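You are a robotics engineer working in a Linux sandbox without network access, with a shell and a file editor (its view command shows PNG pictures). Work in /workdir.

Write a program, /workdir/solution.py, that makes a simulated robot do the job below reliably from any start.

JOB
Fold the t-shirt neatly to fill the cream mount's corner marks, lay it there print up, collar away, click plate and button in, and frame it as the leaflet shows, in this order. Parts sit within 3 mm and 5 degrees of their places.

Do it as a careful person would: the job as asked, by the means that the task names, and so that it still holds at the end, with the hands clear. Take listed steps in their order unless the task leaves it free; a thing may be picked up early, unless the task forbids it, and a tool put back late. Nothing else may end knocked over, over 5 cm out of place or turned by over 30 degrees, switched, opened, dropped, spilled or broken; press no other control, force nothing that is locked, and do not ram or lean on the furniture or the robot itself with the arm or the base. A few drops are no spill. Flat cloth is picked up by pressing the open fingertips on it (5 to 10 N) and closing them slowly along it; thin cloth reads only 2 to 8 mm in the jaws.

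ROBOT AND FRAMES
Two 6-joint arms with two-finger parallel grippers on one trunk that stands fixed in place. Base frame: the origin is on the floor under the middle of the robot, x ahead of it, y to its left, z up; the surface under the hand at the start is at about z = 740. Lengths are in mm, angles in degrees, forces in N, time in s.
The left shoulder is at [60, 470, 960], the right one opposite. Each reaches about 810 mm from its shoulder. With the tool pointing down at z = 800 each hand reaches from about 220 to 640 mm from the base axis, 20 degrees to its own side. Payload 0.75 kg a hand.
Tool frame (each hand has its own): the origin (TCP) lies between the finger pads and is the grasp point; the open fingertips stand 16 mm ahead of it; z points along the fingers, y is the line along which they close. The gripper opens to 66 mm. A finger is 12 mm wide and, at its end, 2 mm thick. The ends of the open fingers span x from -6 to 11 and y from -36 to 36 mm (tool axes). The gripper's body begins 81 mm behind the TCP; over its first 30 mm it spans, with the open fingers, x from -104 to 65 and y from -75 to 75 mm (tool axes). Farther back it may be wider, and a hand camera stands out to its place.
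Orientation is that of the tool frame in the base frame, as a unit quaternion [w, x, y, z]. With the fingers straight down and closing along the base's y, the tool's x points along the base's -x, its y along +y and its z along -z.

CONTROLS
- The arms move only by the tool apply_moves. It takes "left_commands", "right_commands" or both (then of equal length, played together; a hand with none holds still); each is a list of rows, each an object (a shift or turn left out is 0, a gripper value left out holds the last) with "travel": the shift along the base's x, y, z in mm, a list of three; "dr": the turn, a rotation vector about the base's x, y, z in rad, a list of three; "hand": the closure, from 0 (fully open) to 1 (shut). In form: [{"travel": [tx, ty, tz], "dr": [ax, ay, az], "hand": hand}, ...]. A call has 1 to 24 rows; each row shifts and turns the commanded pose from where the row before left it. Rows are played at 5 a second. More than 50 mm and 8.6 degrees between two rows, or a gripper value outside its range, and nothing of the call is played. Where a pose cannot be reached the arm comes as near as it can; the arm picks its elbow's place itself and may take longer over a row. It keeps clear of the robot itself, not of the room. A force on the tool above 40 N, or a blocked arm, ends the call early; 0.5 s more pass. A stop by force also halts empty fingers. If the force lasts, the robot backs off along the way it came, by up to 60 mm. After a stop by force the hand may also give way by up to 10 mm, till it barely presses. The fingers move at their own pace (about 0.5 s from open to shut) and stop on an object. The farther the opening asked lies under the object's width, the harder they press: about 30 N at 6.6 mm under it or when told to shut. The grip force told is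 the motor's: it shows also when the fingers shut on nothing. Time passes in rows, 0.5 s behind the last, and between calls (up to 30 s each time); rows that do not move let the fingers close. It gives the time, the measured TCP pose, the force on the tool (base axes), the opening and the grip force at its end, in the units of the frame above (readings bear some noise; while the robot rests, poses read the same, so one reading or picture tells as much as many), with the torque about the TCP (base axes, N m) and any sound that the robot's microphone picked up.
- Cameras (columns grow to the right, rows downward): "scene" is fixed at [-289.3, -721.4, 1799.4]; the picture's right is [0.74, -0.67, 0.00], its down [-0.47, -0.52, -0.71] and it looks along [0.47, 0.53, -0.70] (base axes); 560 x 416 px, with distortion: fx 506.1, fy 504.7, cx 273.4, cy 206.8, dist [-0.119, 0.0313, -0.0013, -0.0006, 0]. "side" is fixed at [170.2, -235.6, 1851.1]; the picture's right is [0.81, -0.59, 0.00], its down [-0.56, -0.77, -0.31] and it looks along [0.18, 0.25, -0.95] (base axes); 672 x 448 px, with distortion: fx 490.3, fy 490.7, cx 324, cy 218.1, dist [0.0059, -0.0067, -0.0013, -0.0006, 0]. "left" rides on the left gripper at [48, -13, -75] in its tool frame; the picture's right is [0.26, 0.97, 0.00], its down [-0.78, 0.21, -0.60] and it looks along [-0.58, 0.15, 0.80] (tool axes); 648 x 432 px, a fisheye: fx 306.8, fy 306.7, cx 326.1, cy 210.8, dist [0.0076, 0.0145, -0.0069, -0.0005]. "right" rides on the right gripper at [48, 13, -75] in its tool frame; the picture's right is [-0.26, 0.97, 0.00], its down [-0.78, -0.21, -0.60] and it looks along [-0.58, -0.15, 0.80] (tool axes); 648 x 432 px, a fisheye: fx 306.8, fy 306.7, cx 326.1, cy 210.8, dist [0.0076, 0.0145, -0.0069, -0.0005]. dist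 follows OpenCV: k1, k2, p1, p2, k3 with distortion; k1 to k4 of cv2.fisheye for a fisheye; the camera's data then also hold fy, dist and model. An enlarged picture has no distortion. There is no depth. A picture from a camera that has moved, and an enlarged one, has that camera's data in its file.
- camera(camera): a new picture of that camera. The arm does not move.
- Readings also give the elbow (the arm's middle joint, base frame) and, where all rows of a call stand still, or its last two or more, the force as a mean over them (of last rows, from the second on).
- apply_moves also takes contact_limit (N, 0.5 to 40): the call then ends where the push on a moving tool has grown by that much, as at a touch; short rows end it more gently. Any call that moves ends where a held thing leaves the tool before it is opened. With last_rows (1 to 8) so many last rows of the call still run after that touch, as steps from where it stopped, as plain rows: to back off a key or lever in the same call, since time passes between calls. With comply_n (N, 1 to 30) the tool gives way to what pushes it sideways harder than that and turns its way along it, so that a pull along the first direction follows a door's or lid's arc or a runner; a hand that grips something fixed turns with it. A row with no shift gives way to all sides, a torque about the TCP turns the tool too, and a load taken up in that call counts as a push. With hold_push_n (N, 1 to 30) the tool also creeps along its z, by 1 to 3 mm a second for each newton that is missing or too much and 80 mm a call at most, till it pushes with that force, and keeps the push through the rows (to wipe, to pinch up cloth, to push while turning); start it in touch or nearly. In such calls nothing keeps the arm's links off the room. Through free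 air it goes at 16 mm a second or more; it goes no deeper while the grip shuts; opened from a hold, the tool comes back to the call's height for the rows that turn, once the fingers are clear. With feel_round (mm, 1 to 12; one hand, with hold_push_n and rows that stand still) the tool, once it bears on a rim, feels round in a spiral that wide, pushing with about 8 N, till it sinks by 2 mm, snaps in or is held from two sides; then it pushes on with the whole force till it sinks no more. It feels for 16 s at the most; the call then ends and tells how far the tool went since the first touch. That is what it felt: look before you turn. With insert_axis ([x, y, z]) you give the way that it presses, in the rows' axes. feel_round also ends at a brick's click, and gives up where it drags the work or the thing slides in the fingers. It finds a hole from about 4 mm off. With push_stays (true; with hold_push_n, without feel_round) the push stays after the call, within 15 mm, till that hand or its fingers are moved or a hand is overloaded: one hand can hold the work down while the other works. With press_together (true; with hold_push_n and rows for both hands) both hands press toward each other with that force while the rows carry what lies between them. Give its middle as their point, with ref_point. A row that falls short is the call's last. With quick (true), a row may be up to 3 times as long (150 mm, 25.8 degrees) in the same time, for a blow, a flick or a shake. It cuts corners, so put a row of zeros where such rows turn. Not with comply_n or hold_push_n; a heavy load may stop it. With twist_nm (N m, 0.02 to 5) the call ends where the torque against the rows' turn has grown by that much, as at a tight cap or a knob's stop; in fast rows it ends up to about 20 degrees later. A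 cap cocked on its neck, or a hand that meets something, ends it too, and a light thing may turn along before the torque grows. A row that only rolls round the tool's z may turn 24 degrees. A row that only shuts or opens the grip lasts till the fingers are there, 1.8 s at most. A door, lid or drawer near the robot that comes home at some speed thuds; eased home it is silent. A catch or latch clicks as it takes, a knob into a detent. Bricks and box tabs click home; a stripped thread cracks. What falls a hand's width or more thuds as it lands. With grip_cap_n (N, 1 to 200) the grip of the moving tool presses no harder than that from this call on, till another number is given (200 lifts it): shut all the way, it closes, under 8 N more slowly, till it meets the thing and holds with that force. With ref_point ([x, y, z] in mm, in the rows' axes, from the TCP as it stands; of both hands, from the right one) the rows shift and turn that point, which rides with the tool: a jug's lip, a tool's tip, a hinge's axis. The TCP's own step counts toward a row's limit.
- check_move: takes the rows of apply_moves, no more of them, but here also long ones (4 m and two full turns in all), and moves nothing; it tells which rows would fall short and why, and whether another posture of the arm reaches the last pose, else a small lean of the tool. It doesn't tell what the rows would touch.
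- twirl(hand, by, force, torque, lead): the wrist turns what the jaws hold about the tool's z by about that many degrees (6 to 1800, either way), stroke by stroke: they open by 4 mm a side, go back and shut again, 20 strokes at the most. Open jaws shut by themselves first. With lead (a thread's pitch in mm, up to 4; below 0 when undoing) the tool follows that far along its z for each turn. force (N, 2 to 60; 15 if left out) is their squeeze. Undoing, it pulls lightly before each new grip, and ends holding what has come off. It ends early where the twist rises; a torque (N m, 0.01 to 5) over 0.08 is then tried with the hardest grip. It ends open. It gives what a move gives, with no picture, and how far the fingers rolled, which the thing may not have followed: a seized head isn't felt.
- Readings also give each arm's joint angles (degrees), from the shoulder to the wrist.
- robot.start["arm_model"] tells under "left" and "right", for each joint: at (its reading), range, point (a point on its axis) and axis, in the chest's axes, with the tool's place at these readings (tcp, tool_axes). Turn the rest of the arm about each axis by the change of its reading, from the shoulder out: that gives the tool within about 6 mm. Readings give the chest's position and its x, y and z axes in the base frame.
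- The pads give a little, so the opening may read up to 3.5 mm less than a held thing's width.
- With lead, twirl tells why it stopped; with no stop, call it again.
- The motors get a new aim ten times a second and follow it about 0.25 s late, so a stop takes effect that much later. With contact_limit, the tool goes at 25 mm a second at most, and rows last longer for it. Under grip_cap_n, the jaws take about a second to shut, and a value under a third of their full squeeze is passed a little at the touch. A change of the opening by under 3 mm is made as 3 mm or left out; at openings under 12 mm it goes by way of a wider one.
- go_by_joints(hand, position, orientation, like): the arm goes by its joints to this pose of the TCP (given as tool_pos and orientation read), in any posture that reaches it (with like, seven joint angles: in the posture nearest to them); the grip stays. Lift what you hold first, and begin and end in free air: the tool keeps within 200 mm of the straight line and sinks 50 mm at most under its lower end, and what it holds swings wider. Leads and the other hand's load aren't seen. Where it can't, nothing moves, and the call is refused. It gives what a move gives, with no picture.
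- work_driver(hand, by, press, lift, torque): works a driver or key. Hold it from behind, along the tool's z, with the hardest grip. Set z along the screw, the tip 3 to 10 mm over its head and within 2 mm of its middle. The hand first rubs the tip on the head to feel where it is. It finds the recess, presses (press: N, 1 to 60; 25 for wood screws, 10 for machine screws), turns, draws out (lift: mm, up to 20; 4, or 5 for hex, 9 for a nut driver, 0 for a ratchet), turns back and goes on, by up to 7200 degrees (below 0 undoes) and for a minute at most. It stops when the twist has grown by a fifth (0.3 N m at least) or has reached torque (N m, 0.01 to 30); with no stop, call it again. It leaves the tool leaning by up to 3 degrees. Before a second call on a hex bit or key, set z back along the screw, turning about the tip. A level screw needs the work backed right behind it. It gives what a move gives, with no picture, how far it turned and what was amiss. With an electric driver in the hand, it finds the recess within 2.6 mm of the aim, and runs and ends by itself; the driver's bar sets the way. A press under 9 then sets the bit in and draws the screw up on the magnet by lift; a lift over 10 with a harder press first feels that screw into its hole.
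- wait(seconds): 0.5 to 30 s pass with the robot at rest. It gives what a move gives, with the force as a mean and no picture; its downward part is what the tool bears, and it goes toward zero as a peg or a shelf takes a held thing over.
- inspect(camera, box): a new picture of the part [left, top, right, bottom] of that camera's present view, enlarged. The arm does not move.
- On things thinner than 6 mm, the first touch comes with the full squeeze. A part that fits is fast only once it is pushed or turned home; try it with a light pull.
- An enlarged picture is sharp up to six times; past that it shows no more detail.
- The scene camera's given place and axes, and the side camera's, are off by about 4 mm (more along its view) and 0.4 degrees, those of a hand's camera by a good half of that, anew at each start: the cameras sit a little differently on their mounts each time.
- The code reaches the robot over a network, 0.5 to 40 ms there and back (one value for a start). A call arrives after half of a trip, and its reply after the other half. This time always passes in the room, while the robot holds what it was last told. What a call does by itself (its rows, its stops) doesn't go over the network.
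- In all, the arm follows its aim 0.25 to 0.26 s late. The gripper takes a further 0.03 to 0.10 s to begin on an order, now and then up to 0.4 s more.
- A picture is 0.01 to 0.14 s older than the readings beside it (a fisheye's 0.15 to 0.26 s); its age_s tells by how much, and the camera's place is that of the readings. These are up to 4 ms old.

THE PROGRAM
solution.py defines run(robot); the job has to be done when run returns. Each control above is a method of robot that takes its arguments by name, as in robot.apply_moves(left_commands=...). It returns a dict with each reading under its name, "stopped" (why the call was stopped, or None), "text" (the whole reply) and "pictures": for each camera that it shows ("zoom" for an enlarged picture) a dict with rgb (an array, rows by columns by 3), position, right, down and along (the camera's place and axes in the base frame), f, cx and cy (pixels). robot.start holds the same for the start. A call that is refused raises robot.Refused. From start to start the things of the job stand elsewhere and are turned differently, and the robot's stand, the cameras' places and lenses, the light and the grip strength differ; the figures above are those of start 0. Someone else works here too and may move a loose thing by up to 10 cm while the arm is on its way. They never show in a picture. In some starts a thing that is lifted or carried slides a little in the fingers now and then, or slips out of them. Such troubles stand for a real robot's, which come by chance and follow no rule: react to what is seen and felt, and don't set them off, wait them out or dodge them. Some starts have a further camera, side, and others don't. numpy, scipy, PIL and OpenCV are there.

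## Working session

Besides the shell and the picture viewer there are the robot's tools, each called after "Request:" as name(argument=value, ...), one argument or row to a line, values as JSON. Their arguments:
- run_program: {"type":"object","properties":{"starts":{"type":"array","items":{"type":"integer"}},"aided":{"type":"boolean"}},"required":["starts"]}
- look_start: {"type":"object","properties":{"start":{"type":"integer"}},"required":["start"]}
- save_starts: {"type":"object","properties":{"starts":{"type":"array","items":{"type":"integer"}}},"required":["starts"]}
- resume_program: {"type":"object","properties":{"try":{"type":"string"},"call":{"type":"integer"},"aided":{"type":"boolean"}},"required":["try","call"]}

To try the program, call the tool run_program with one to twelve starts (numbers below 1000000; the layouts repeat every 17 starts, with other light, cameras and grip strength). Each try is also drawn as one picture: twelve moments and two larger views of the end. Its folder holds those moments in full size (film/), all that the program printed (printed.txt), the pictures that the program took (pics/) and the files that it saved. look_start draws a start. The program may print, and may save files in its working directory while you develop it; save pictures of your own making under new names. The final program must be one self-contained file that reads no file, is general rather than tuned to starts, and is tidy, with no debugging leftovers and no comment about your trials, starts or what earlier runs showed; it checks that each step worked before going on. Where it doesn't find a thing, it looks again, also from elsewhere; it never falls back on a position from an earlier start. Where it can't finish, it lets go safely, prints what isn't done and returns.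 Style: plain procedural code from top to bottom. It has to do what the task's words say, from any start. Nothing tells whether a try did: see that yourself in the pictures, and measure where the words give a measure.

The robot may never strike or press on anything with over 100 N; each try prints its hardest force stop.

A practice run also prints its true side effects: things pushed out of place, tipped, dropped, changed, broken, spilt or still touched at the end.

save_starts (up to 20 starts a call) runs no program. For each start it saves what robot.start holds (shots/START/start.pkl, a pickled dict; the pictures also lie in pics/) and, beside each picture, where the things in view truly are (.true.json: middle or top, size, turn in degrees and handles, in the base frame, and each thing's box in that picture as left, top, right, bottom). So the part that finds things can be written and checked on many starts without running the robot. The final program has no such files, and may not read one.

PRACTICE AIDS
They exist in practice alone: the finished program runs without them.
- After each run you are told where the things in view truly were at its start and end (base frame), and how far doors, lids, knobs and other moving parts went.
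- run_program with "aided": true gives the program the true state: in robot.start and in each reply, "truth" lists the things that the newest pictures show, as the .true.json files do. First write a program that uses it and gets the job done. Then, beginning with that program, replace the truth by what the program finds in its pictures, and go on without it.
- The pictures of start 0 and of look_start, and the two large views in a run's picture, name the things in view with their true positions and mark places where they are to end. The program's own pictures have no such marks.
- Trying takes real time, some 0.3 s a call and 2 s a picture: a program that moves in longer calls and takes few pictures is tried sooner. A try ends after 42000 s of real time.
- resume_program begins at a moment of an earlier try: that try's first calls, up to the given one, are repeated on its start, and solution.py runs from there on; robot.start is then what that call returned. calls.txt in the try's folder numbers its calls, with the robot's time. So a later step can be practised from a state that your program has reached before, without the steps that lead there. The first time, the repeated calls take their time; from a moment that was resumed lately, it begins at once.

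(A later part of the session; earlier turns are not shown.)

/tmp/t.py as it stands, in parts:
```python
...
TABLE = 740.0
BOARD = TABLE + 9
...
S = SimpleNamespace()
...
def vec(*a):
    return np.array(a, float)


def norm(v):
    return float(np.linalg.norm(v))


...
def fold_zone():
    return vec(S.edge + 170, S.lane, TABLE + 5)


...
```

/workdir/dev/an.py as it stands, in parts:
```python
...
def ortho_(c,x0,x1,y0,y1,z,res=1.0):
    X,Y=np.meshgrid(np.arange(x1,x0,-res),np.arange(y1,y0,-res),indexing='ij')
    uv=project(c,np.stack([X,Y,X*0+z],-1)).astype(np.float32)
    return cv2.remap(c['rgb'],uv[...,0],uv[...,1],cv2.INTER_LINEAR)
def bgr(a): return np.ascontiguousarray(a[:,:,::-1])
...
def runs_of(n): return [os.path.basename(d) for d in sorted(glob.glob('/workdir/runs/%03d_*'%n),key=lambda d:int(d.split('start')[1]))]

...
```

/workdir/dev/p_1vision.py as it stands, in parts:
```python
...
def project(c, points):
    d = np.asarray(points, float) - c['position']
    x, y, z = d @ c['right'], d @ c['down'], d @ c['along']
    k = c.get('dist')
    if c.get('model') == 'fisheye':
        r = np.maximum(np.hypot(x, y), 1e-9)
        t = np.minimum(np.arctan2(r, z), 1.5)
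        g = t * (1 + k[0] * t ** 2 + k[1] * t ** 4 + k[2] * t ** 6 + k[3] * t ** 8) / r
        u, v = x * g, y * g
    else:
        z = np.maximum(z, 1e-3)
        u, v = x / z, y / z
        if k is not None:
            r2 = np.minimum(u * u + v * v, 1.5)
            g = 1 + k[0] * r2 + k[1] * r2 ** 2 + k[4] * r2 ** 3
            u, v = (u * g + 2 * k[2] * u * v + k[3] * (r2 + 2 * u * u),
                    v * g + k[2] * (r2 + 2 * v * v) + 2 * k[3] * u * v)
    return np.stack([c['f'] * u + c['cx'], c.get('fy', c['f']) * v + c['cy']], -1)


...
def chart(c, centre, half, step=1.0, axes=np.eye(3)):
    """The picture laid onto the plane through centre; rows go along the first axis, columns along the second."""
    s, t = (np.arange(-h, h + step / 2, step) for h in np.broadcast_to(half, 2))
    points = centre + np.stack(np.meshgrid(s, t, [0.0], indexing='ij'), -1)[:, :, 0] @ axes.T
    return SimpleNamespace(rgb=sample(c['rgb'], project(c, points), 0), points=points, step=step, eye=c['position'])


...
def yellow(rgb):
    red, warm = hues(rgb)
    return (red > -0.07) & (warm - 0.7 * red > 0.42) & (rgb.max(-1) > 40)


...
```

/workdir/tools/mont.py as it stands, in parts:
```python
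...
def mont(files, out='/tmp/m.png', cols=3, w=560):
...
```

```bash
cd /workdir && cat dev/p_6shirt.py; cat dev/p_8run.py; cat dev/devtools.py; cat dev/an.py | head -50
```

```text
# ---------------------------------------------------------------- seeing the shirt

def under_frame(m):
    """Mask of what the frame covers on a chart, as it was last seen."""
    rays = m.points - m.eye
    crossings = (m.eye + rays * (z - m.eye[2]) / rays[..., 2:] for z in (TABLE, FRAME_TOP))
    return np.any([off_box(FRAME)((points - S.frame.top) @ S.frame.R) < 7 for points in crossings], 0)


def cloth(m):
    """Mask of the shirt on a chart. In sunlight parts of its yellow are bleached as white as the frame."""
    off = m.points - S.mount
    beside_mount = (abs(off[..., :2]) > MOUNT + 20).any(-1) & (off[..., 0] < 180)
    bleached = (m.rgb[..., 0] >= 250) & (m.rgb[..., 1] >= 235) & (beside_mount | (m.rgb[..., 1] >= 245) & (m.rgb[..., 2] < 190))
    mask = opened(closed(yellow(m.rgb) | bleached & ~under_frame(m), 3), 7 / m.step)
    patches = cv2.connectedComponents(mask.astype(np.uint8))[1]
    return mask & (np.bincount(patches.ravel(), opened(yellow(m.rgb), 3).ravel()) * m.step ** 2 > 700)[patches]


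def pictures_of(centre, half):
    """Pictures of a place, each taken when it is asked for. If there is one fixed camera only, a hand's comes after it."""
    for name in fixed_cameras():
        yield view(name, centre, half)
    if len(fixed_cameras()) == 1:
        hand = 'left' if centre[1] > S.mount[1] + 120 else 'right'
        outward = bearing(hand, centre)
        yield look_over(hand, centre - 200 * heading(outward), outward)


def find_shirt(centre, half=240, step=1.0):
    """The shirt's outline and area. Where an arm hides it from the overhead camera, another camera fills in."""
    for _ in range(2):
        mask, hidden = False, True
        for c in pictures_of(centre, np.max(half)):
            m = chart(c, centre, half, step)
            mask = mask | hidden & cloth(m)
            hidden = opened(~mask & ~green(m.rgb) & (m.rgb.max(-1) < 125), 25 / step)
            if not (hidden & (cv2.dilate(mask.astype(np.uint8), disc(12 / step)) > 0)).any() and mask.any():
                break
        lines = [line for line in outlines(m, closed(mask, 5 / step)) if area(line) > 8000]
        if lines:
            return SimpleNamespace(line=lines[0])
        stand_back(*HANDS)
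        half = np.max(half) + 150
    raise Stuck('the shirt was not found')


def along(polygon, step=3.0):
    """Points along a closed, level polygon."""
    polygon = np.c_[polygon, np.zeros(len(polygon))]
    return np.vstack([np.linspace(a, b, int(norm(b - a) / step) + 1, endpoint=False) for a, b in zip(polygon, np.roll(polygon, -1, 0))])


def fit_shape(line, model, guesses):
    """Origin and axes at which a model's points fit an outline best, and how far they lie off it."""
    tree, fits = cKDTree(line), []
    for origin, R in guesses:
        for _ in range(30):
            misses, index = tree.query(origin + model @ R.T)
            weights = 1 / (1 + (misses / 8) ** 2)
            a, b = np.average(model, 0, weights), np.average(line[index], 0, weights)
            H = (line[index] - b).T @ ((model - a) * weights[:, None])
            R = about_up(angle_of((H[0, 0] + H[1, 1], H[1, 0] - H[0, 1])))
            origin = b - R @ a
        fits.append(SimpleNamespace(origin=origin, R=R, misses=misses))
    return min(fits, key=lambda fit: np.minimum(fit.misses, 25).mean())


def centred(line, model, yaws):
    return [(line.mean(0) - about_up(yaw) @ model.mean(0), about_up(yaw)) for yaw in yaws]


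def farthest(line, near, direction, within=30):
    """The outline's tip in a direction, among its points near a place."""
    distance = np.linalg.norm((line - near)[:, :2], axis=1)
    points = line[distance < max(within, distance.min() + 5)]
    reach = points @ unit(direction)
    return points[reach > reach.max() - 1.5].mean(0)


HEAP = along(vec([0, 2], [-24, -36], [-22, -59], [55, -148], [96, -156], [127, -151], [171, -107], [180, -60], [171, 1],
                 [134, -1], [62, -13], [36, -24]))
FOLD = 69.0
FLAT = along(mirrored(vec([0, 126], [198, 130], [200, 156], [260, 156], [290, 140], [345, 42], [332, 18])))


def find_heap():
    """The heap's pose, the hem corner that sticks out of it and its sleeve tip."""
    S.watched = find_shirt(on_mount(-20, 300, TABLE + 5), (200, 320), 2.0).line.mean(0)
    stand_back(*HANDS)
    line = find_shirt(S.watched, 170).line
    heap = fit_shape(line, HEAP, centred(line, HEAP, range(0, 360, 20)))
    heap.line, heap.yaw = line, angle_of(heap.R[:, 0])
    heap.corner = level(farthest(line, heap.origin, heap.R @ heading(130)))
    heap.sleeve = level(farthest(line, on_shirt(heap, 180, 0), heap.R @ heading(50), 45))
    say('heap', heap.origin, round(heap.yaw, 1), (heap.corner - heap.origin) @ heap.R, (heap.sleeve - heap.origin) @ heap.R, np.percentile(heap.misses, [50, 90]))
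    return heap


def has_moved(heap):
    """Whether cloth shows well outside the outline that the heap had."""
    m = chart(view(fixed_cameras()[0], heap.line.mean(0), 220), heap.line.mean(0), 220, 2.0)
    before = heap.line[:, :2].astype(np.float32)
    line = np.vstack([heap.line] + [each for each in outlines(m, cloth(m)) if area(each) > 3000])
    outside = [cv2.pointPolygonTest(before, (float(x), float(y)), True) < -10 for x, y, _ in line[::3]]
    say('moved', sum(outside))
    return sum(outside) > 8


def on_shirt(shirt, s, d, z=TABLE):
    return level(shirt.origin + shirt.R @ vec(s, d, 0), z)


def side_edge(shirt, s, side):
    """How far from the middle line the shirt's edge lies on one side, this far from the hem."""
    local = (shirt.line - shirt.origin) @ shirt.R
    off = abs(local[:, 0] - s)
    return (side * local[off < off.min() + 6, 1]).max()


def fold_zone():
    return vec(S.edge + 170, S.lane, TABLE + 5)


def fit_laid(shirt, model, guesses):
    """Fits a model to the outline of the laid-out shirt, and runs its middle line through the collar.

    The line keeps a little to the left, since the right side, folded last, makes the thicker edge.
    """
    vars(shirt).update(vars(fit_shape(shirt.line, model, guesses)))
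    collar = np.mean([farthest(shirt.line, on_shirt(shirt, 345, 40 * side), shirt.R[:, 0], 28) for side in (1, -1)], 0)
    shirt.R = about_up(angle_of(collar + 4 * shirt.R[:, 1] - shirt.origin))


def find_loose():
    """The outline of the shirt in loose folds, whose hem is taken to lie along the table's near edge."""
    shirt = SimpleNamespace(line=find_shirt(fold_zone()).line, origin=vec(S.edge, S.lane, TABLE), R=np.eye(3))
    say('kite')
    return shirt


def find_laid():
    """The shirt as it lies spread out."""
    shirt = find_shirt(fold_zone())
    fit_laid(shirt, FLAT, centred(shirt.line, FLAT, range(0, 360, 30)))
    say('flat', shirt.origin, round(angle_of(shirt.R[:, 0]), 1), round(area(shirt.line)), np.percentile(shirt.misses, [50, 90, 100]), edges(shirt))
    return shirt


def follow(shirt, folded):
    """Measures the shirt anew after the sides of these hands have been folded in."""
    right, left = (FOLD if h in folded else np.inf for h in HANDS[::-1])
    shirt.line = find_shirt(fold_zone()).line
    fit_laid(shirt, np.clip(FLAT, (-np.inf, -right, 0), (np.inf, left, 0)), [(shirt.origin, shirt.R)])
    say('edges', shirt.origin, round(angle_of(shirt.R[:, 0]), 1), edges(shirt))


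def widest(shirt, side, first, last):
    """Where on a stretch of one side the edge stands out farthest: how far from the hem and from the middle line."""
    local = (shirt.line - shirt.origin) @ shirt.R
    s, d = local[(local[:, 0] > first) & (local[:, 0] < last), :2].T * vec([1], [side])
    return s[d > d.max() - 4].mean(), d.max()


def hem_corner(shirt, side):
    """How far from the hem and from the middle line the hem's corner on one side lies."""
    s, d, _ = (farthest(shirt.line, on_shirt(shirt, 0, side * 126), shirt.R @ vec(-1, side, 0), 45) - shirt.origin) @ shirt.R
    return s, side * d


def find_packet(centre, toward):
    shirt = find_shirt(centre, 170)
    packet = box_round(shirt.line, toward)
    packet.line = shirt.line
    say('packet', packet.middle - centre, 'yaw %.1f size %.0f %.0f fill %.2f' % (packet.yaw, packet.length, packet.width, area(shirt.line) / packet.length / packet.width))
    return packet


def shows_print(centre):
    """Whether the blue of the print shows near a place."""
    return any(blue(chart(view(name, centre, 130), centre, 70).rgb).sum() > 80 for name in fixed_cameras())


# ---------------------------------------------------------------- the job

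def let_go():
    """Sets down whatever the hands still hold and takes them out of the way."""
    for h in HANDS:
        if S.opening[h] == 0 and gap(h) > 0.8:
            go(h, way(level(aim_of(h), TABLE + 10), speed=100), contact_limit=8)
        go(h, way(opening=max(gap(h) + 12, 30), rows=3))
    stand_back(*HANDS)


def run(given):
    begin(given)
    to_do = ['fold the shirt onto the mount', 'click the plate in', 'click the button in', 'set the frame']
    try:
        calibrate()
        fold_onto_mount()
        to_do.pop(0)
        for name in ('plate', 'button'):
            click_in(name)
            to_do.pop(0)
        square_up(16)
        set_frame()
        print('Done.')
    except (Stuck, robot.Refused) as trouble:
        print('Not done: %s (%s).' % (', '.join(to_do), trouble))
        let_go()


# ---- development harness
import pickle, time, os, sys, glob, copy, json
class Logged:
    def __init__(s, r, n=0):
        s.r, s.n, s.start, s.Refused = r, n, r.start, r.Refused
        s.t0 = time.time(); s.pending = False
        s.log = open('log.txt', 'w')
    def flush(s):
        if s.pending:
            os.makedirs('state', exist_ok=True)
            pickle.dump({**vars(S), **s.after}, open('state/%d.pkl' % s.n, 'wb'))
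    def __getattr__(s, name):
        f = getattr(s.r, name)
        def call(**k):
            s.flush()
            t = time.time(); rep = f(**k); s.n += 1; s.pending = True
            s.after = copy.deepcopy({k: getattr(S, k) for k in ('sent', 'aim', 'opening', 'sense', 'reading', 'push')})
            s.after['_fix'] = [(h, not rep['stopped']) for h in HANDS if h + '_commands' in k]
            o = {a: (len(b) if a.endswith('commands') else b) for a, b in k.items()}
            line = '#%d %s %s real %.1f/%.0f' % (s.n, name, o, time.time() - t, time.time() - s.t0)
            if 'time_s' in rep:
                line += ' t=%.1f' % rep['time_s']
                for h in HANDS:
                    if h + '_commands' in k or name == 'wait':
                        S.now.update({a: b for a, b in rep.items() if a != 'pictures'}); line += ' | %s %s e%s F%s g%.1f' % (h[0], tip_of(h).round().astype(int).tolist(), (tip_of(h) - aim_of(h)).round(1).tolist(), [round(f) for f in rep[h + '_contact_force']], rep[h + '_finger_gap'])
                extra = [l for l in rep['text'].split('\n') if not l.startswith(('time_s', 'left_', 'right_', 'chest')) and 'joints allow' not in l and not l.startswith('stops so far') or 'stopped' in l]
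                line += ' ' + str(extra) if extra else ''
            if rep.get('stopped'): line += ' STOP ' + str(rep['stopped'])
            s.log.write(line + '\n'); s.log.flush()
            os.makedirs('shots', exist_ok=True)
            for c, p in rep.get('pictures', {}).items():
                q = dict(p); q['rgb'] = cv2.imencode('.jpg', p['rgb'][:, :, ::-1], [cv2.IMWRITE_JPEG_QUALITY, 97])[1]
                pickle.dump({'cam': q, 'name': k.get('camera'), 'zoom': c == 'zoom', 'now': {a: b for a, b in S.now.items() if a not in ('text', 'arm_model')}, 'truth': rep.get('truth'), 'S': {a: b for a, b in vars(S).items() if a not in ('now', 'truth')}}, open('shots/%d.pkl' % s.n, 'wb'))
            if name == 'camera' and sys._getframe(2).f_code.co_name in ('two_views', 'look_from') and hasattr(S, 'lane'): keep('frame3', rep['pictures'][k['camera']])
            if name == 'inspect':
                fr = sys._getframe(1); names = []
                while fr: names.append(fr.f_code.co_name); fr = fr.f_back
                tag = next(n for n in names if n not in ('enlarged', 'view', 'find_shirt', 'close_look', 'frame_near', 'locate_frame', 'sight_frame', 'two_views', 'pictures_of') and n[0] != '<')
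                if tag not in ('look_for', 'calibrate', 'snap'): keep(tag.replace('_', '') + {'scene': '2', 'left': '3'}.get(k['camera'], ''), rep['pictures']['zoom'])
            if rep.get('truth'): S.truth = {**getattr(S, 'truth', {}), **{t['name'].split()[-1]: t for t in rep['truth']}}
            return rep
        return call
def force(hand): return vec(*S.now[hand + '_contact_force'])
def say(*a):
    robot.log.write(' '.join(str(x) for x in a) + '\n'); robot.log.flush()
def dev_begin(r, run=None, call=0, state=None):
    global robot
    np.set_printoptions(precision=1, suppress=True, linewidth=200)
    if run is None:
        begin(Logged(r))
    else:
        robot = Logged(r, call)
        vars(S).update(pickle.load(open('/workdir/runs/%s/state/%d.pkl' % (run, state or call), 'rb')))
        vars(S).setdefault('clicks', 0); vars(S).setdefault('seen', {}); vars(S).setdefault('shirt_laid', False); vars(S).setdefault('watched', S.mount)
        for h, keep_aim in vars(S).pop('_fix'): take_stand(h, keep_aim)
    if r.start.get('truth'): S.truth = {**getattr(S, 'truth', {}), **{t['name'].split()[-1]: t for t in r.start['truth']}}
def keep(name, c):
    cv2.imwrite('v_%03d_%s.png' % (robot.n, name), c['rgb'][:, :, ::-1]); return c
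def snap(name, centre=(460, 30, 745), half=230, cam=None):
    return keep(name, view(cam or fixed_cameras()[0], vec(*centre), half))
def shirt():
    t = S.truth['t-shirt']; say('shirt', {k: t.get(k) for k in ('centre', 'own_corners', 'neck', 'lies_open', 'top_z')}); return t
def edges(shirt): return [[round(side_edge(shirt, s, side)) for s in (15, 100, 180, 255, 310)] for side in (1, -1)]
def caught():
    snap('held', aim_of('right'), 150)
    if not hasattr(S, 'truth'): return
    own = vec(*S.truth['t-shirt']['own_corners']); return own[0] - tip_of('right'), own[3] - tip_of('right'), own[1] - tip_of('left')
def laid():
    snap('oblique', S.mount, 140, fixed_cameras()[-1])
    if not hasattr(S, 'truth'): return
    t = S.truth['t-shirt']; return (vec(*t['corners']) - S.mount)[:, :2].round().tolist(), vec(*t['neck']) - S.mount, t['top_z']
def main(r, *steps):
    try:
        for step in steps: step()
        say('FINISHED')
    except Stuck as e: say('STUCK', e); print('STUCK', e)
    except Exception:
        import traceback; say('CRASH', traceback.format_exc()); print('CRASH')
def rigid(): main(robot, lambda: click_in('plate'), lambda: click_in('button'), set_frame)
def start_no(): return int(os.getcwd().split('start')[-1].split('_')[0])
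def run_no(): return int(os.path.basename(os.getcwd()).split('_')[0])
def layout_truth():
    th = {}
    for f in glob.glob('/workdir/shots/%d/pics/*.true.json' % (start_no() % 17)):
        for t in json.load(open(f))['things']: th[t['name'].split()[-1]] = t
    S.truth = {**th, **getattr(S, 'truth', {})}
def done(): robot.flush()
def angles(hand, p, R):
    e, w, spare = posture(hand, p, R); az = bearing(hand, w); o = heading(az)
    up = np.degrees(np.arctan2((e - shoulder(hand)) @ o, (e - shoulder(hand))[2])); fore = np.arctan2((w - e) @ o, (w - e)[2])
    roll, pitch, spin = Rotation.from_matrix((about_up(az) @ turn([0, fore, 0])).T @ R).as_euler('ZYZ', degrees=True)
    return vec(az, up - ELBOW_SET, np.degrees(fore) - up + ELBOW_SET, roll, pitch, spin, spare)
def body_points(tip, R, opening):
    op = opening / 2; P = []
    for lo, hi in (((-25, -77, -100), (25, 77, -65)), ((-110, -27, -135), (-45, 27, -92)), ((42, -25, -92), (67, 25, -68)), ((-35, -35, -230), (35, 35, -100)), ((-27, -op - 26, -62), (27, op + 26, -50)), ((-6, -op - 2, 14), (8, op + 2, 16))):
        P.append(np.stack(np.meshgrid(*[np.linspace(a, b, max(2, int((b - a) / 14) + 1)) for a, b in zip(lo, hi)]), -1).reshape(-1, 3))
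    return np.vstack(P) @ R.T + tip - TIP * R[:, 2]
_plan = plan
def plan(legs):
    from scipy.spatial import cKDTree
    steps = _plan(legs); worst = 999; told = set()
    for i, st in enumerate(steps):
        for h, (tip, R, g, _) in st.items():
            q = angles(h, tip - TIP * R[:, 2], R)
            if h not in told and not (q[6] > -1 and 12 < q[4] < 125 and abs(q[5]) < 173 and abs(q[3]) < 100 and q[2] < 172): say('UNREACHABLE', h, i, tip, q); told.add(h)
        both = [(st.get(h) or (*S.aim[h], S.opening[h]))[:3] for h in HANDS]
        if norm(both[0][0] - both[1][0]) < 330:
            d = cKDTree(body_points(*both[0])).query(body_points(*both[1]))[0].min()
            if d < worst: worst, k = d, i
    if worst < 22: say('CLOSE', round(worst), 'row', k)
    return steps
def true_part(name, part):
    t = getattr(S, 'truth', {}).get(name)
    if not t: return ''
    MT={0:(410,-247),1:(510,-248),2:(510,-348),3:(460,-198),4:(510,-448),5:(460,-298),6:(460,-298),7:(460,-298),8:(460,-498),9:(510,-248),10:(510,-248),11:(510,-248),12:(460,-198),13:(460,-298),14:(560,-398),15:(460,-298),16:(510,-248)}
    return 'TRUE tilt %d err %s' % (t['tilt'], part.top - 8.5 * part.R[:, 2] - (vec(*t['centre']) + S.mount - vec(*MT[start_no() % 17], BOARD)))
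def seen_frame():
    frame = frame_near(SimpleNamespace(top=on_mount(0, 0, FRAME_TOP), R=np.eye(3)))
    return frame and (frame.top - S.mount, round(tilt_of(frame), 1), round(nearest(angle_of(frame.R[:, 0]), 0), 1))
import sys, pickle, glob, os, json, numpy as np, cv2
sys.path[:0]=['/workdir/dev','/workdir/tools']
np.set_printoptions(precision=1, suppress=True, linewidth=200)
from mont import mont
for f in ['/workdir/dev/base.py']+sorted(glob.glob('/workdir/dev/p_*.py')): exec(compile(open(f).read(),f,'exec'))
def shot(run,n):
    d=pickle.load(open(f'/workdir/runs/{run}/shots/{n}.pkl','rb'))
    c=d['cam']; c['rgb']=np.ascontiguousarray(cv2.imdecode(c['rgb'],1)[:,:,::-1]); c['_now']=d['now']; c['_name']=d['name']; c['_zoom']=d['zoom']; c['_truth']=d['truth']
    if 'S' in d:
        vars(S).update(d['S']); S.now=d['now']
        if 'tint' not in d['S']: S.tint=tints(run)
        if run.startswith('030'): recal(run)
        c=corrected(d['name'],c)
    return c
def ortho_(c,x0,x1,y0,y1,z,res=1.0):
    X,Y=np.meshgrid(np.arange(x1,x0,-res),np.arange(y1,y0,-res),indexing='ij')
    uv=project(c,np.stack([X,Y,X*0+z],-1)).astype(np.float32)
    return cv2.remap(c['rgb'],uv[...,0],uv[...,1],cv2.INTER_LINEAR)
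def bgr(a): return np.ascontiguousarray(a[:,:,::-1])
def truth_of(s):
    th={}
    for f in glob.glob(f'/workdir/shots/{s%17}/pics/*.true.json'):
        for t in json.load(open(f))['things']: th[t['name'].split()[-1]]=t
    return th
def say(*a): print(*a)
def edges(shirt): return [[round(side_edge(shirt, s, side)) for s in (15, 100, 180, 255, 310)] for side in (1, -1)]
def grid(im,x1,y1,res,step=50,col=(255,0,0)):
    im=im.copy()
    for x in range(int(x1//step)*step,int(x1-im.shape[0]*res),-step):
        r=int((x1-x)/res); cv2.line(im,(0,r),(8,r),col,1); cv2.putText(im,str(x),(9,r+4),0,.35,col,1)
    for y in range(int(y1//step)*step,int(y1-im.shape[1]*res),-step):
        c=int((y1-y)/res); cv2.line(im,(c,im.shape[0]-8),(c,im.shape[0]),col,1); cv2.putText(im,str(y),(c-10,im.shape[0]-11),0,.35,col,1)
    return im
def named(run,pat):
    return [int(os.path.basename(f).split('_')[1]) for f in sorted(glob.glob(f'/workdir/runs/{run}/v_*{pat}*.png'))]
def runs_of(n): return [os.path.basename(d) for d in sorted(glob.glob('/workdir/runs/%03d_*'%n),key=lambda d:int(d.split('start')[1]))]

def recal(run):
    s,S.mount=pickle.load(open(f'/workdir/runs/{run}/sight.pkl','rb')); S.arm_error={h:np.zeros(9) for h in HANDS}; S.lens_error={}; S.sent={}; S.aim={}; S.push={}; S.reading={}; S.sense={h:np.zeros(6) for h in HANDS}
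    solve_errors([(n,int(p is not None),np.c_[E,np.eye(len(x),3)*(p is not None)] if n in HANDS else E,x-(0 if len(x)==6 else vec(0,0,1.2)),C) for n,p,E,x,C in s])
def named_shot(run,pat): return shot(run,named(run,pat)[0])
def named(run,pat):
    return [int(os.path.basename(f).split('_')[1].split('.')[0]) for f in sorted(glob.glob(f'/workdir/runs/{run}/v_*_{pat}.png'))]
def plan_view(c,x0,x1,y0,y1,res,z=745,label=''):
    im=cv2.resize(bgr(ortho_(c,x0,x1,y0,y1,z,res/2)),None,fx=.5,fy=.5,interpolation=cv2.INTER_AREA)
    im=grid(im,x1,y1,res,200 if res>2.5 else 100 if res>1 else 50); cv2.putText(im,label,(40,14),0,.45,(0,0,255),1,cv2.LINE_AA); return im
def angles(hand, p, R):
    e, w, spare = posture(hand, p, R); az = bearing(hand, w); o = heading(az)
    up = np.degrees(np.arctan2((e - shoulder(hand)) @ o, (e - shoulder(hand))[2])); fore = np.arctan2((w - e) @ o, (w - e)[2])
    roll, pitch, spin = Rotation.from_matrix((about_up(az) @ turn([0, fore, 0])).T @ R).as_euler('ZYZ', degrees=True)
```

```bash
cd /workdir && cat > tools/folds <<'EOF'
#!/usr/bin/env python3
# tools/folds RUN starts [n]: overhead zooms of the folding in tidy runs, as plan views
exec(open('/workdir/dev/an.py').read())
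MT={0:(410,-247),1:(510,-248),2:(510,-348),3:(460,-198),4:(510,-448),5:(460,-298),6:(460,-298),7:(460,-298),8:(460,-498),9:(510,-248),10:(510,-248),11:(510,-248),12:(460,-198),13:(460,-298),14:(560,-398),15:(460,-298),16:(510,-248)}
def load(f):
    c=json.load(open(f)); c={k:(np.array(v) if isinstance(v,list) else v) for k,v in c.items()}
    c['rgb']=np.ascontiguousarray(cv2.imread(f[:-5]+'.png')[:,:,::-1]); return c
S.frame=SimpleNamespace(top=vec(0,5000,788),R=np.eye(3))
N=int(sys.argv[3]) if len(sys.argv)>3 else 7
ims=[]
for r in sys.argv[1].split(','):
  for run in runs_of(int(r)):
    s=run.split('start')[1]
    if sys.argv[2]!='all' and s not in sys.argv[2].split(','): continue
    d='/workdir/runs/%s/pics/'%run
    name=min((n for n in ('side','scene') if os.path.exists(d+'000_%s.json'%n)),key=lambda n:json.load(open(d+'000_%s.json'%n))['along'][2])
    first=load(d+'000_%s.json'%name); M=S.mount=vec(*MT[int(s)%17],BOARD)
    S.edge, S.lane = max(S.mount[0] - 225, 270), np.clip(0, S.mount[1] + 240, S.mount[1] + 420)
    row=[]; num=lambda f:int(os.path.basename(f).split('_')[0]); onm=0
    for f in sorted(glob.glob(d+'*_zoom.json'),key=num):
        j=json.load(open(f))
        if norm(vec(*j['position'])-first['position'])>1: continue
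        c=load(f)
        for kind,o in (('z',fold_zone()),('m',M)):
            ctr=o if kind=='m' else o-vec(85,0,0)
            uv=project(c,ctr+vec([100,90,0],[-100,90,0],[100,-90,0],[-100,-90,0]))
            if (uv<0).any() or (uv>c['rgb'].shape[1::-1]).any(): continue
            if yellow(chart(c,ctr,60,3.0).rgb).mean()<.55: continue
            if kind=='m':
                onm+=1
                if onm>1: continue
            im=bgr(ortho_(c,o[0]-190,o[0]+190,o[1]-130,o[1]+130,TABLE+10+9*(kind=='m'),1.15))
            cv2.putText(im,'%s %d'%(s,num(f)),(4,16),0,.5,(255,0,0),2,cv2.LINE_AA); row.append(im); break
        if onm>=1: break
    row=row[-N:]; ims+=[row[0]*0]*(N-len(row))+row
mont(ims,cols=N,w=ims[0].shape[1])
EOF
chmod +x tools/folds && tools/folds 85 670,675,677 6
```

```text
(no output)
```

View /tmp/m.png

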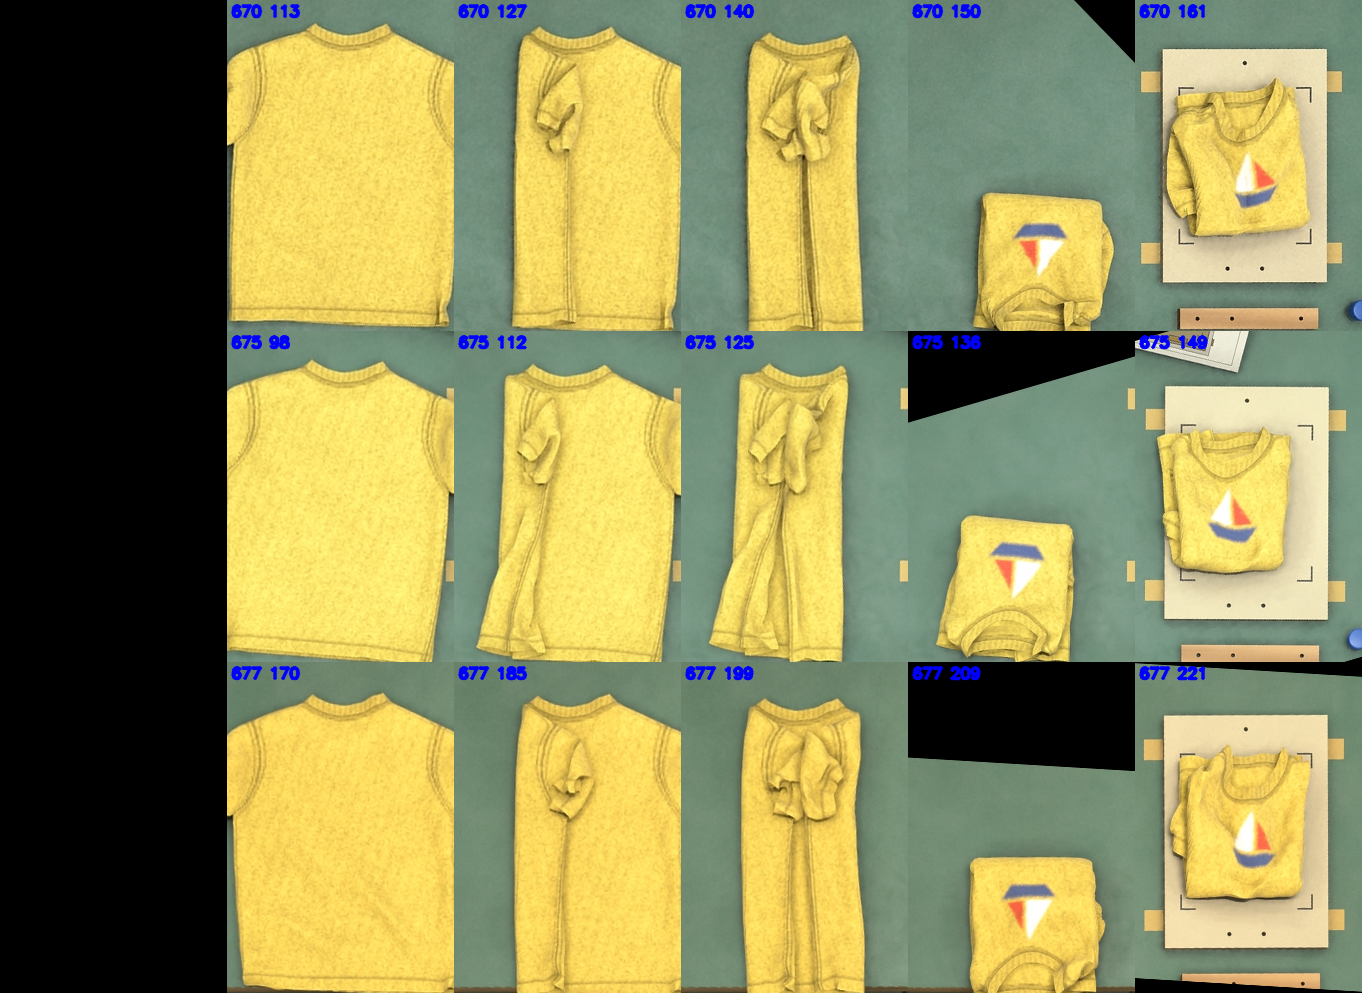

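```bash
cd /workdir && grep -l TUCK runs/*/log.txt | tr '\n' ' '; echo; for f in $(grep -l TUCK runs/*/log.txt | tail -14); do echo "== $f"; grep -B1 -A12 TUCK $f | grep -E "^(packet|TUCK)" ; done; cat dev/tuck.txt; cat dev/half.txt; ls runs | awk -F_ '{print $1}' | uniq -c | tail -16 | tr '\n' ' '
```

```text
runs/031_start221/log.txt runs/031_start224/log.txt runs/031_start227/log.txt runs/031_start231/log.txt runs/031_start234/log.txt runs/031_start235/log.txt runs/033_start221/log.txt runs/033_start222/log.txt runs/034_start240/log.txt runs/034_start243/log.txt runs/034_start247/log.txt runs/036_start255/log.txt runs/036_start257/log.txt runs/036_start258/log.txt runs/036_start259/log.txt runs/036_start260/log.txt runs/036_start261/log.txt runs/036_start263/log.txt runs/036_start264/log.txt runs/036_start267/log.txt runs/036_start269/log.txt runs/038_start273/log.txt runs/038_start275/log.txt runs/038_start278/log.txt runs/038_start281/log.txt runs/038_start284/log.txt runs/038_start286/log.txt runs/046_start306/log.txt runs/046_start308/log.txt runs/046_start310/log.txt runs/046_start311/log.txt runs/046_start313/log.txt runs/046_start318/log.txt runs/046_start320/log.txt runs/048_start306/log.txt runs/050_start340/log.txt runs/050_start341/log.txt runs/050_start349/log.txt runs/050_start356/log.txt runs/065_start386/log.txt runs/065_start397/log.txt runs/066_start383/log.txt runs/072_start510/log.txt runs/075_start533/log.txt runs/076_start537/log.txt runs/076_start539/log.txt runs/076_start543/log.txt runs/077_start551/log.txt runs/077_start553/log.txt runs/077_start554/log.txt runs/077_start560/log.txt runs/077_start561/log.txt runs/077_start562/log.txt runs/078_start565/log.txt runs/078_start566/log.txt runs/078_start567/log.txt runs/078_start568/log.txt runs/078_start570/log.txt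 runs/078_start571/log.txt runs/078_start572/log.txt runs/078_start575/log.txt runs/079_start595/log.txt runs/084_start648/log.txt runs/084_start660/log.txt 
== runs/077_start560/log.txt
packet [-10.9  -6.9   0. ] yaw -5.4 size 174 215 fill 0.81
TUCK right 85 114
packet [-19.6  11.9   0. ] yaw 10.8 size 181 194 fill 0.82
TUCK left 102 112
packet [-18.4 -12.7   0. ] yaw 2.0 size 183 180 fill 0.84
TUCK right 89 101
packet [-24.2   4.2   0. ] yaw 6.5 size 181 178 fill 0.83
== runs/077_start561/log.txt
packet [-21.    5.9   0. ] yaw 2.8 size 176 176 fill 0.85
TUCK left 100 95
packet [-20.4   0.5   0. ] yaw 2.8 size 177 165 fill 0.86
== runs/077_start562/log.txt
packet [-7.4 11.2  0. ] yaw 0.8 size 177 198 fill 0.86
TUCK left 51 111
packet [-7.3  4.   0. ] yaw 0.8 size 177 184 fill 0.87
TUCK left 70 97
packet [-6.8  2.5  0. ] yaw 0.8 size 178 180 fill 0.87
TUCK left 72 94
packet [-7.2  2.5  0. ] yaw -1.9 size 178 183 fill 0.87
== runs/078_start565/log.txt
== runs/078_start566/log.txt
packet [-17.7  12.7   0. ] yaw 8.4 size 170 187 fill 0.82
TUCK left 106 109
packet [-17.1   8.    0. ] yaw 9.7 size 173 178 fill 0.80
TUCK left 105 102
packet [-16.7   6.2   0. ] yaw 8.7 size 173 177 fill 0.80
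TUCK left 101 98
packet [-16.8   5.9   0. ] yaw 8.7 size 173 176 fill 0.80
== runs/078_start567/log.txt
packet [-15.8 -13.9  -0. ] yaw -3.7 size 167 176 fill 0.86
TUCK right 54 99
packet [-14.3   2.9   0. ] yaw -6.9 size 168 166 fill 0.88
== runs/078_start568/log.txt
== runs/078_start570/log.txt
== runs/078_start571/log.txt
== runs/078_start572/log.txt
packet [-14.4  -3.8   0. ] yaw 4.8 size 167 171 fill 0.86
TUCK right 52 88
packet [-15.4   3.9   0. ] yaw 3.2 size 168 163 fill 0.88
== runs/078_start575/log.txt
packet [-29.  -17.5   0. ] yaw 0.0 size 188 191 fill 0.78
TUCK right 63 109
packet [-32.5   4.6  -0. ] yaw 6.3 size 196 178 fill 0.78
TUCK left 124 97
packet [-33.    4.5   0. ] yaw 6.2 size 195 178 fill 0.79
TUCK left 122 97
packet [-33.    4.6  -0. ] yaw 6.3 size 195 178 fill 0.79
packet [-10.  -14.5   0. ] yaw 0.0 size 166 187 fill 0.83
TUCK right 52 108
packet [-8.1  1.2  0. ] yaw -2.5 size 167 173 fill 0.85
TUCK right 132 88
packet [-8.7  3.6  0. ] yaw -1.4 size 168 170 fill 0.86
== runs/079_start595/log.txt
== runs/084_start648/log.txt
packet [-22.  -14.9   0. ] yaw -4.4 size 190 190 fill 0.80
TUCK right 82 112
packet [-24.3   4.1  -0. ] yaw -4.7 size 191 175 fill 0.83
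TUCK left 18 102
packet [-22.6  -6.1   0. ] yaw 3.2 size 188 173 fill 0.83
TUCK right 89 92
packet [-23.4  -1.6  -0. ] yaw 2.7 size 189 170 fill 0.84
== runs/084_start660/log.txt
packet [-5.  -3.5  0. ] yaw 0.0 size 160 179 fill 0.91
TUCK right 90 93
packet [-4.5 -0.1 -0. ] yaw 2.4 size 164 172 fill 0.90
TUCK left 131 87
packet [-5.5 -5.9  0. ] yaw -3.6 size 161 170 fill 0.91
def run(r):
    dev_begin(r, RUN, CALL)
    def f():
        shirt = SimpleNamespace(origin=vec(*ORIGIN), R=about_up(YAW))
        packet = tuck_in(shirt, find_packet(on_shirt(shirt, 85, 0, TABLE + 9), 0))
        lay_on_mount(packet)
    main(r, f); done()
def look(name):
    for cam in ('scene',): snap(name, vec(S.edge + 130, S.lane, TABLE + 30), 170, cam)
_swing = swing
def swing(ends, heights, n, speed):
    if n != 10: return _swing(ends, heights, n, speed)
    legs = [{h: way(S.aim[h][0] + s * (tip - S.aim[h][0]) + min((1 - abs(2 * s - 1)) * 125, TOP(s)) * UP,
                    turn(s * rotvec(R @ S.aim[h][1].T)) @ S.aim[h][1], speed=speed) for h, (tip, R) in ends.items()}
            for s in (1 - np.cos(np.linspace(0, np.pi, n + 1)[1:])) / 2]
    if STEPS:
        for part in (legs[:4], legs[4:6], legs[6:7], legs[7:]): move(part); look('half')
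    else: move(legs)
    for h in HANDS: keep('half', picture(h))
    return holds_cloth(*ends)
def run(r):
    dev_begin(r, RUN, CALL)
    def f():
        shirt = find_shirt(fold_zone()); shirt.origin, shirt.R = vec(*ORIGIN), about_up(YAW); follow(shirt, HANDS)
        fold_in_half(shirt)
        find_packet(on_shirt(shirt, 85, 0, TABLE + 9), 0); snap('half', on_shirt(shirt, 85, 0, TABLE + 9), 130, 'scene')
        c = robot.inspect(camera='side', box=[0,0,672,448]); 
    main(r,f); done()
     12 069       1 070       1 071      12 072      12 073      12 075      12 076      12 077      12 078       8 079       1 080       1 081      12 082      12 083      12 084      12 085 
```

```bash
cd /workdir && tools/ends 82,83,85 packet > /tmp/ends.txt; cat /tmp/ends.txt | cut -c1-90; python3 - <<'EOF'
import cv2
im=cv2.imread('/tmp/m.png'); print(im.shape)
w=im.shape[1]//4; h=im.shape[0]//9
tiles=[im[r*h+50:(r+1)*h-60,c*w:(c+1)*w].copy() for r in range(9) for c in range(4)]
names=[l.split()[0] for l in open('/tmp/ends.txt')]
import numpy as np
ts=[]
for t,n in zip(tiles,names):
    t=cv2.resize(t,None,fx=.6,fy=.6,interpolation=cv2.INTER_AREA); cv2.putText(t,n,(2,14),0,.5,(255,0,0),2); ts.append(t)
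cv2.imwrite('/tmp/m36.png',np.vstack([np.hstack(ts[i:i+6]) for i in range(0,36,6)]))
EOF
```

```text
600 366 size 172 x 149 off [-0.7  0.1] yaw -0.3 fill 0.87 beyond marks -1 blue 461
601 307 size 172 x 163 off [-1.3  0.3] yaw 0.5 fill 0.88 beyond marks 6 blue 446
602 276 size 168 x 163 off [1.7 2.8] yaw 0.7 fill 0.89 beyond marks 9 blue 336
603 342 size 169 x 163 off [-0.9  2.1] yaw 0.0 fill 0.88 beyond marks 7 blue 391
604 301 size 172 x 149 off [-0.4 -4.4] yaw -0.9 fill 0.90 beyond marks 3 blue 441
605 311 size 172 x 149 off [ 2.1 -6. ] yaw -2.4 fill 0.88 beyond marks 6 blue 440
606 283 size 168 x 149 off [-0.9  0.9] yaw 0.8 fill 0.90 beyond marks -0 blue 436
607 297 size 171 x 170 off [0.7 0.8] yaw 0.5 fill 0.85 beyond marks 10 blue 418
608 374 size 156 x 151 off [-2.7  0.5] yaw 2.7 fill 0.71 beyond marks 2 blue 312
609 328 size 178 x 166 off [-0.5 -0.9] yaw -2.6 fill 0.86 beyond marks 10 blue 388
610 320 size 169 x 149 off [-1.2 -0. ] yaw 0.0 fill 0.89 beyond marks -2 blue 429
611 311 size 173 x 148 off [-2.3  0.9] yaw 1.2 fill 0.90 beyond marks 0 blue 418
612 302 size 170 x 150 off [ 3.3 -4.5] yaw -0.5 fill 0.77 beyond marks 3 blue 375
613 267 size 169 x 152 off [-0.9  0. ] yaw 0.4 fill 0.89 beyond marks -0 blue 466
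614 318 size 173 x 162 off [-0.7  2.4] yaw 2.8 fill 0.89 beyond marks 7 blue 448
615 263 size 172 x 158 off [-3.   5.6] yaw 0.0 fill 0.91 beyond marks 8 blue 374
616 358 size 170 x 151 off [-1.9 -1.1] yaw 0.9 fill 0.86 beyond marks -0 blue 469
617 361 size 174 x 165 off [ 0.5 -0.7] yaw 0.0 fill 0.88 beyond marks 7 blue 433
620 348 size 171 x 154 off [0.6 3.9] yaw 1.5 fill 0.89 beyond marks 6 blue 454
626 328 size 170 x 156 off [-1.8  2.1] yaw 2.9 fill 0.90 beyond marks 7 blue 365
629 262 size 172 x 157 off [-1.8 -3.1] yaw 0.6 fill 0.88 beyond marks 5 blue 435
631 319 size 174 x 152 off [0. 2.] yaw 0.6 fill 0.91 beyond marks 2 blue 339
632 268 size 175 x 146 off [-4.4 -0. ] yaw 0.0 fill 0.87 beyond marks 2 blue 370
633 361 size 167 x 147 off [-2.   3.4] yaw 2.3 fill 0.93 beyond marks 4 blue 321
670 266 size 172 x 164 off [-2.3  3.1] yaw 0.0 fill 0.87 beyond marks 9 blue 364
671 487 size 170 x 147 off [-1.1  3.4] yaw 0.6 fill 0.91 beyond marks 1 blue 432
672 272 size 170 x 163 off [-1.7 -1. ] yaw 0.4 fill 0.85 beyond marks 6 blue 355
673 330 size 171 x 161 off [-3.  -0.4] yaw 0.0 fill 0.89 beyond marks 5 blue 410
675 278 size 164 x 167 off [-1.6  5.2] yaw 0.0 fill 0.85 beyond marks 12 blue 389
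676 617 size 171 x 157 off [ 2.2 -2.9] yaw -2.5 fill 0.56 beyond marks 7 blue 342
677 327 size 174 x 157 off [-1.3  2.5] yaw 1.9 fill 0.86 beyond marks 5 blue 356
678 298 size 167 x 144 off [-2.3  3.4] yaw 0.8 fill 0.93 beyond marks 0 blue 483
680 257 size 173 x 145 off [0.7 1.4] yaw -2.6 fill 0.91 beyond marks -1 blue 413
682 339 size 165 x 154 off [-1.6  5.3] yaw 0.8 fill 0.90 beyond marks 7 blue 373
684 544 size 171 x 154 off [-2.2  1.1] yaw -2.3 fill 0.88 beyond marks 1 blue 461
685 374 size 170 x 152 off [-0.3  0. ] yaw -1.6 fill 0.89 beyond marks 1 blue 371
(4131, 1344, 3)
```

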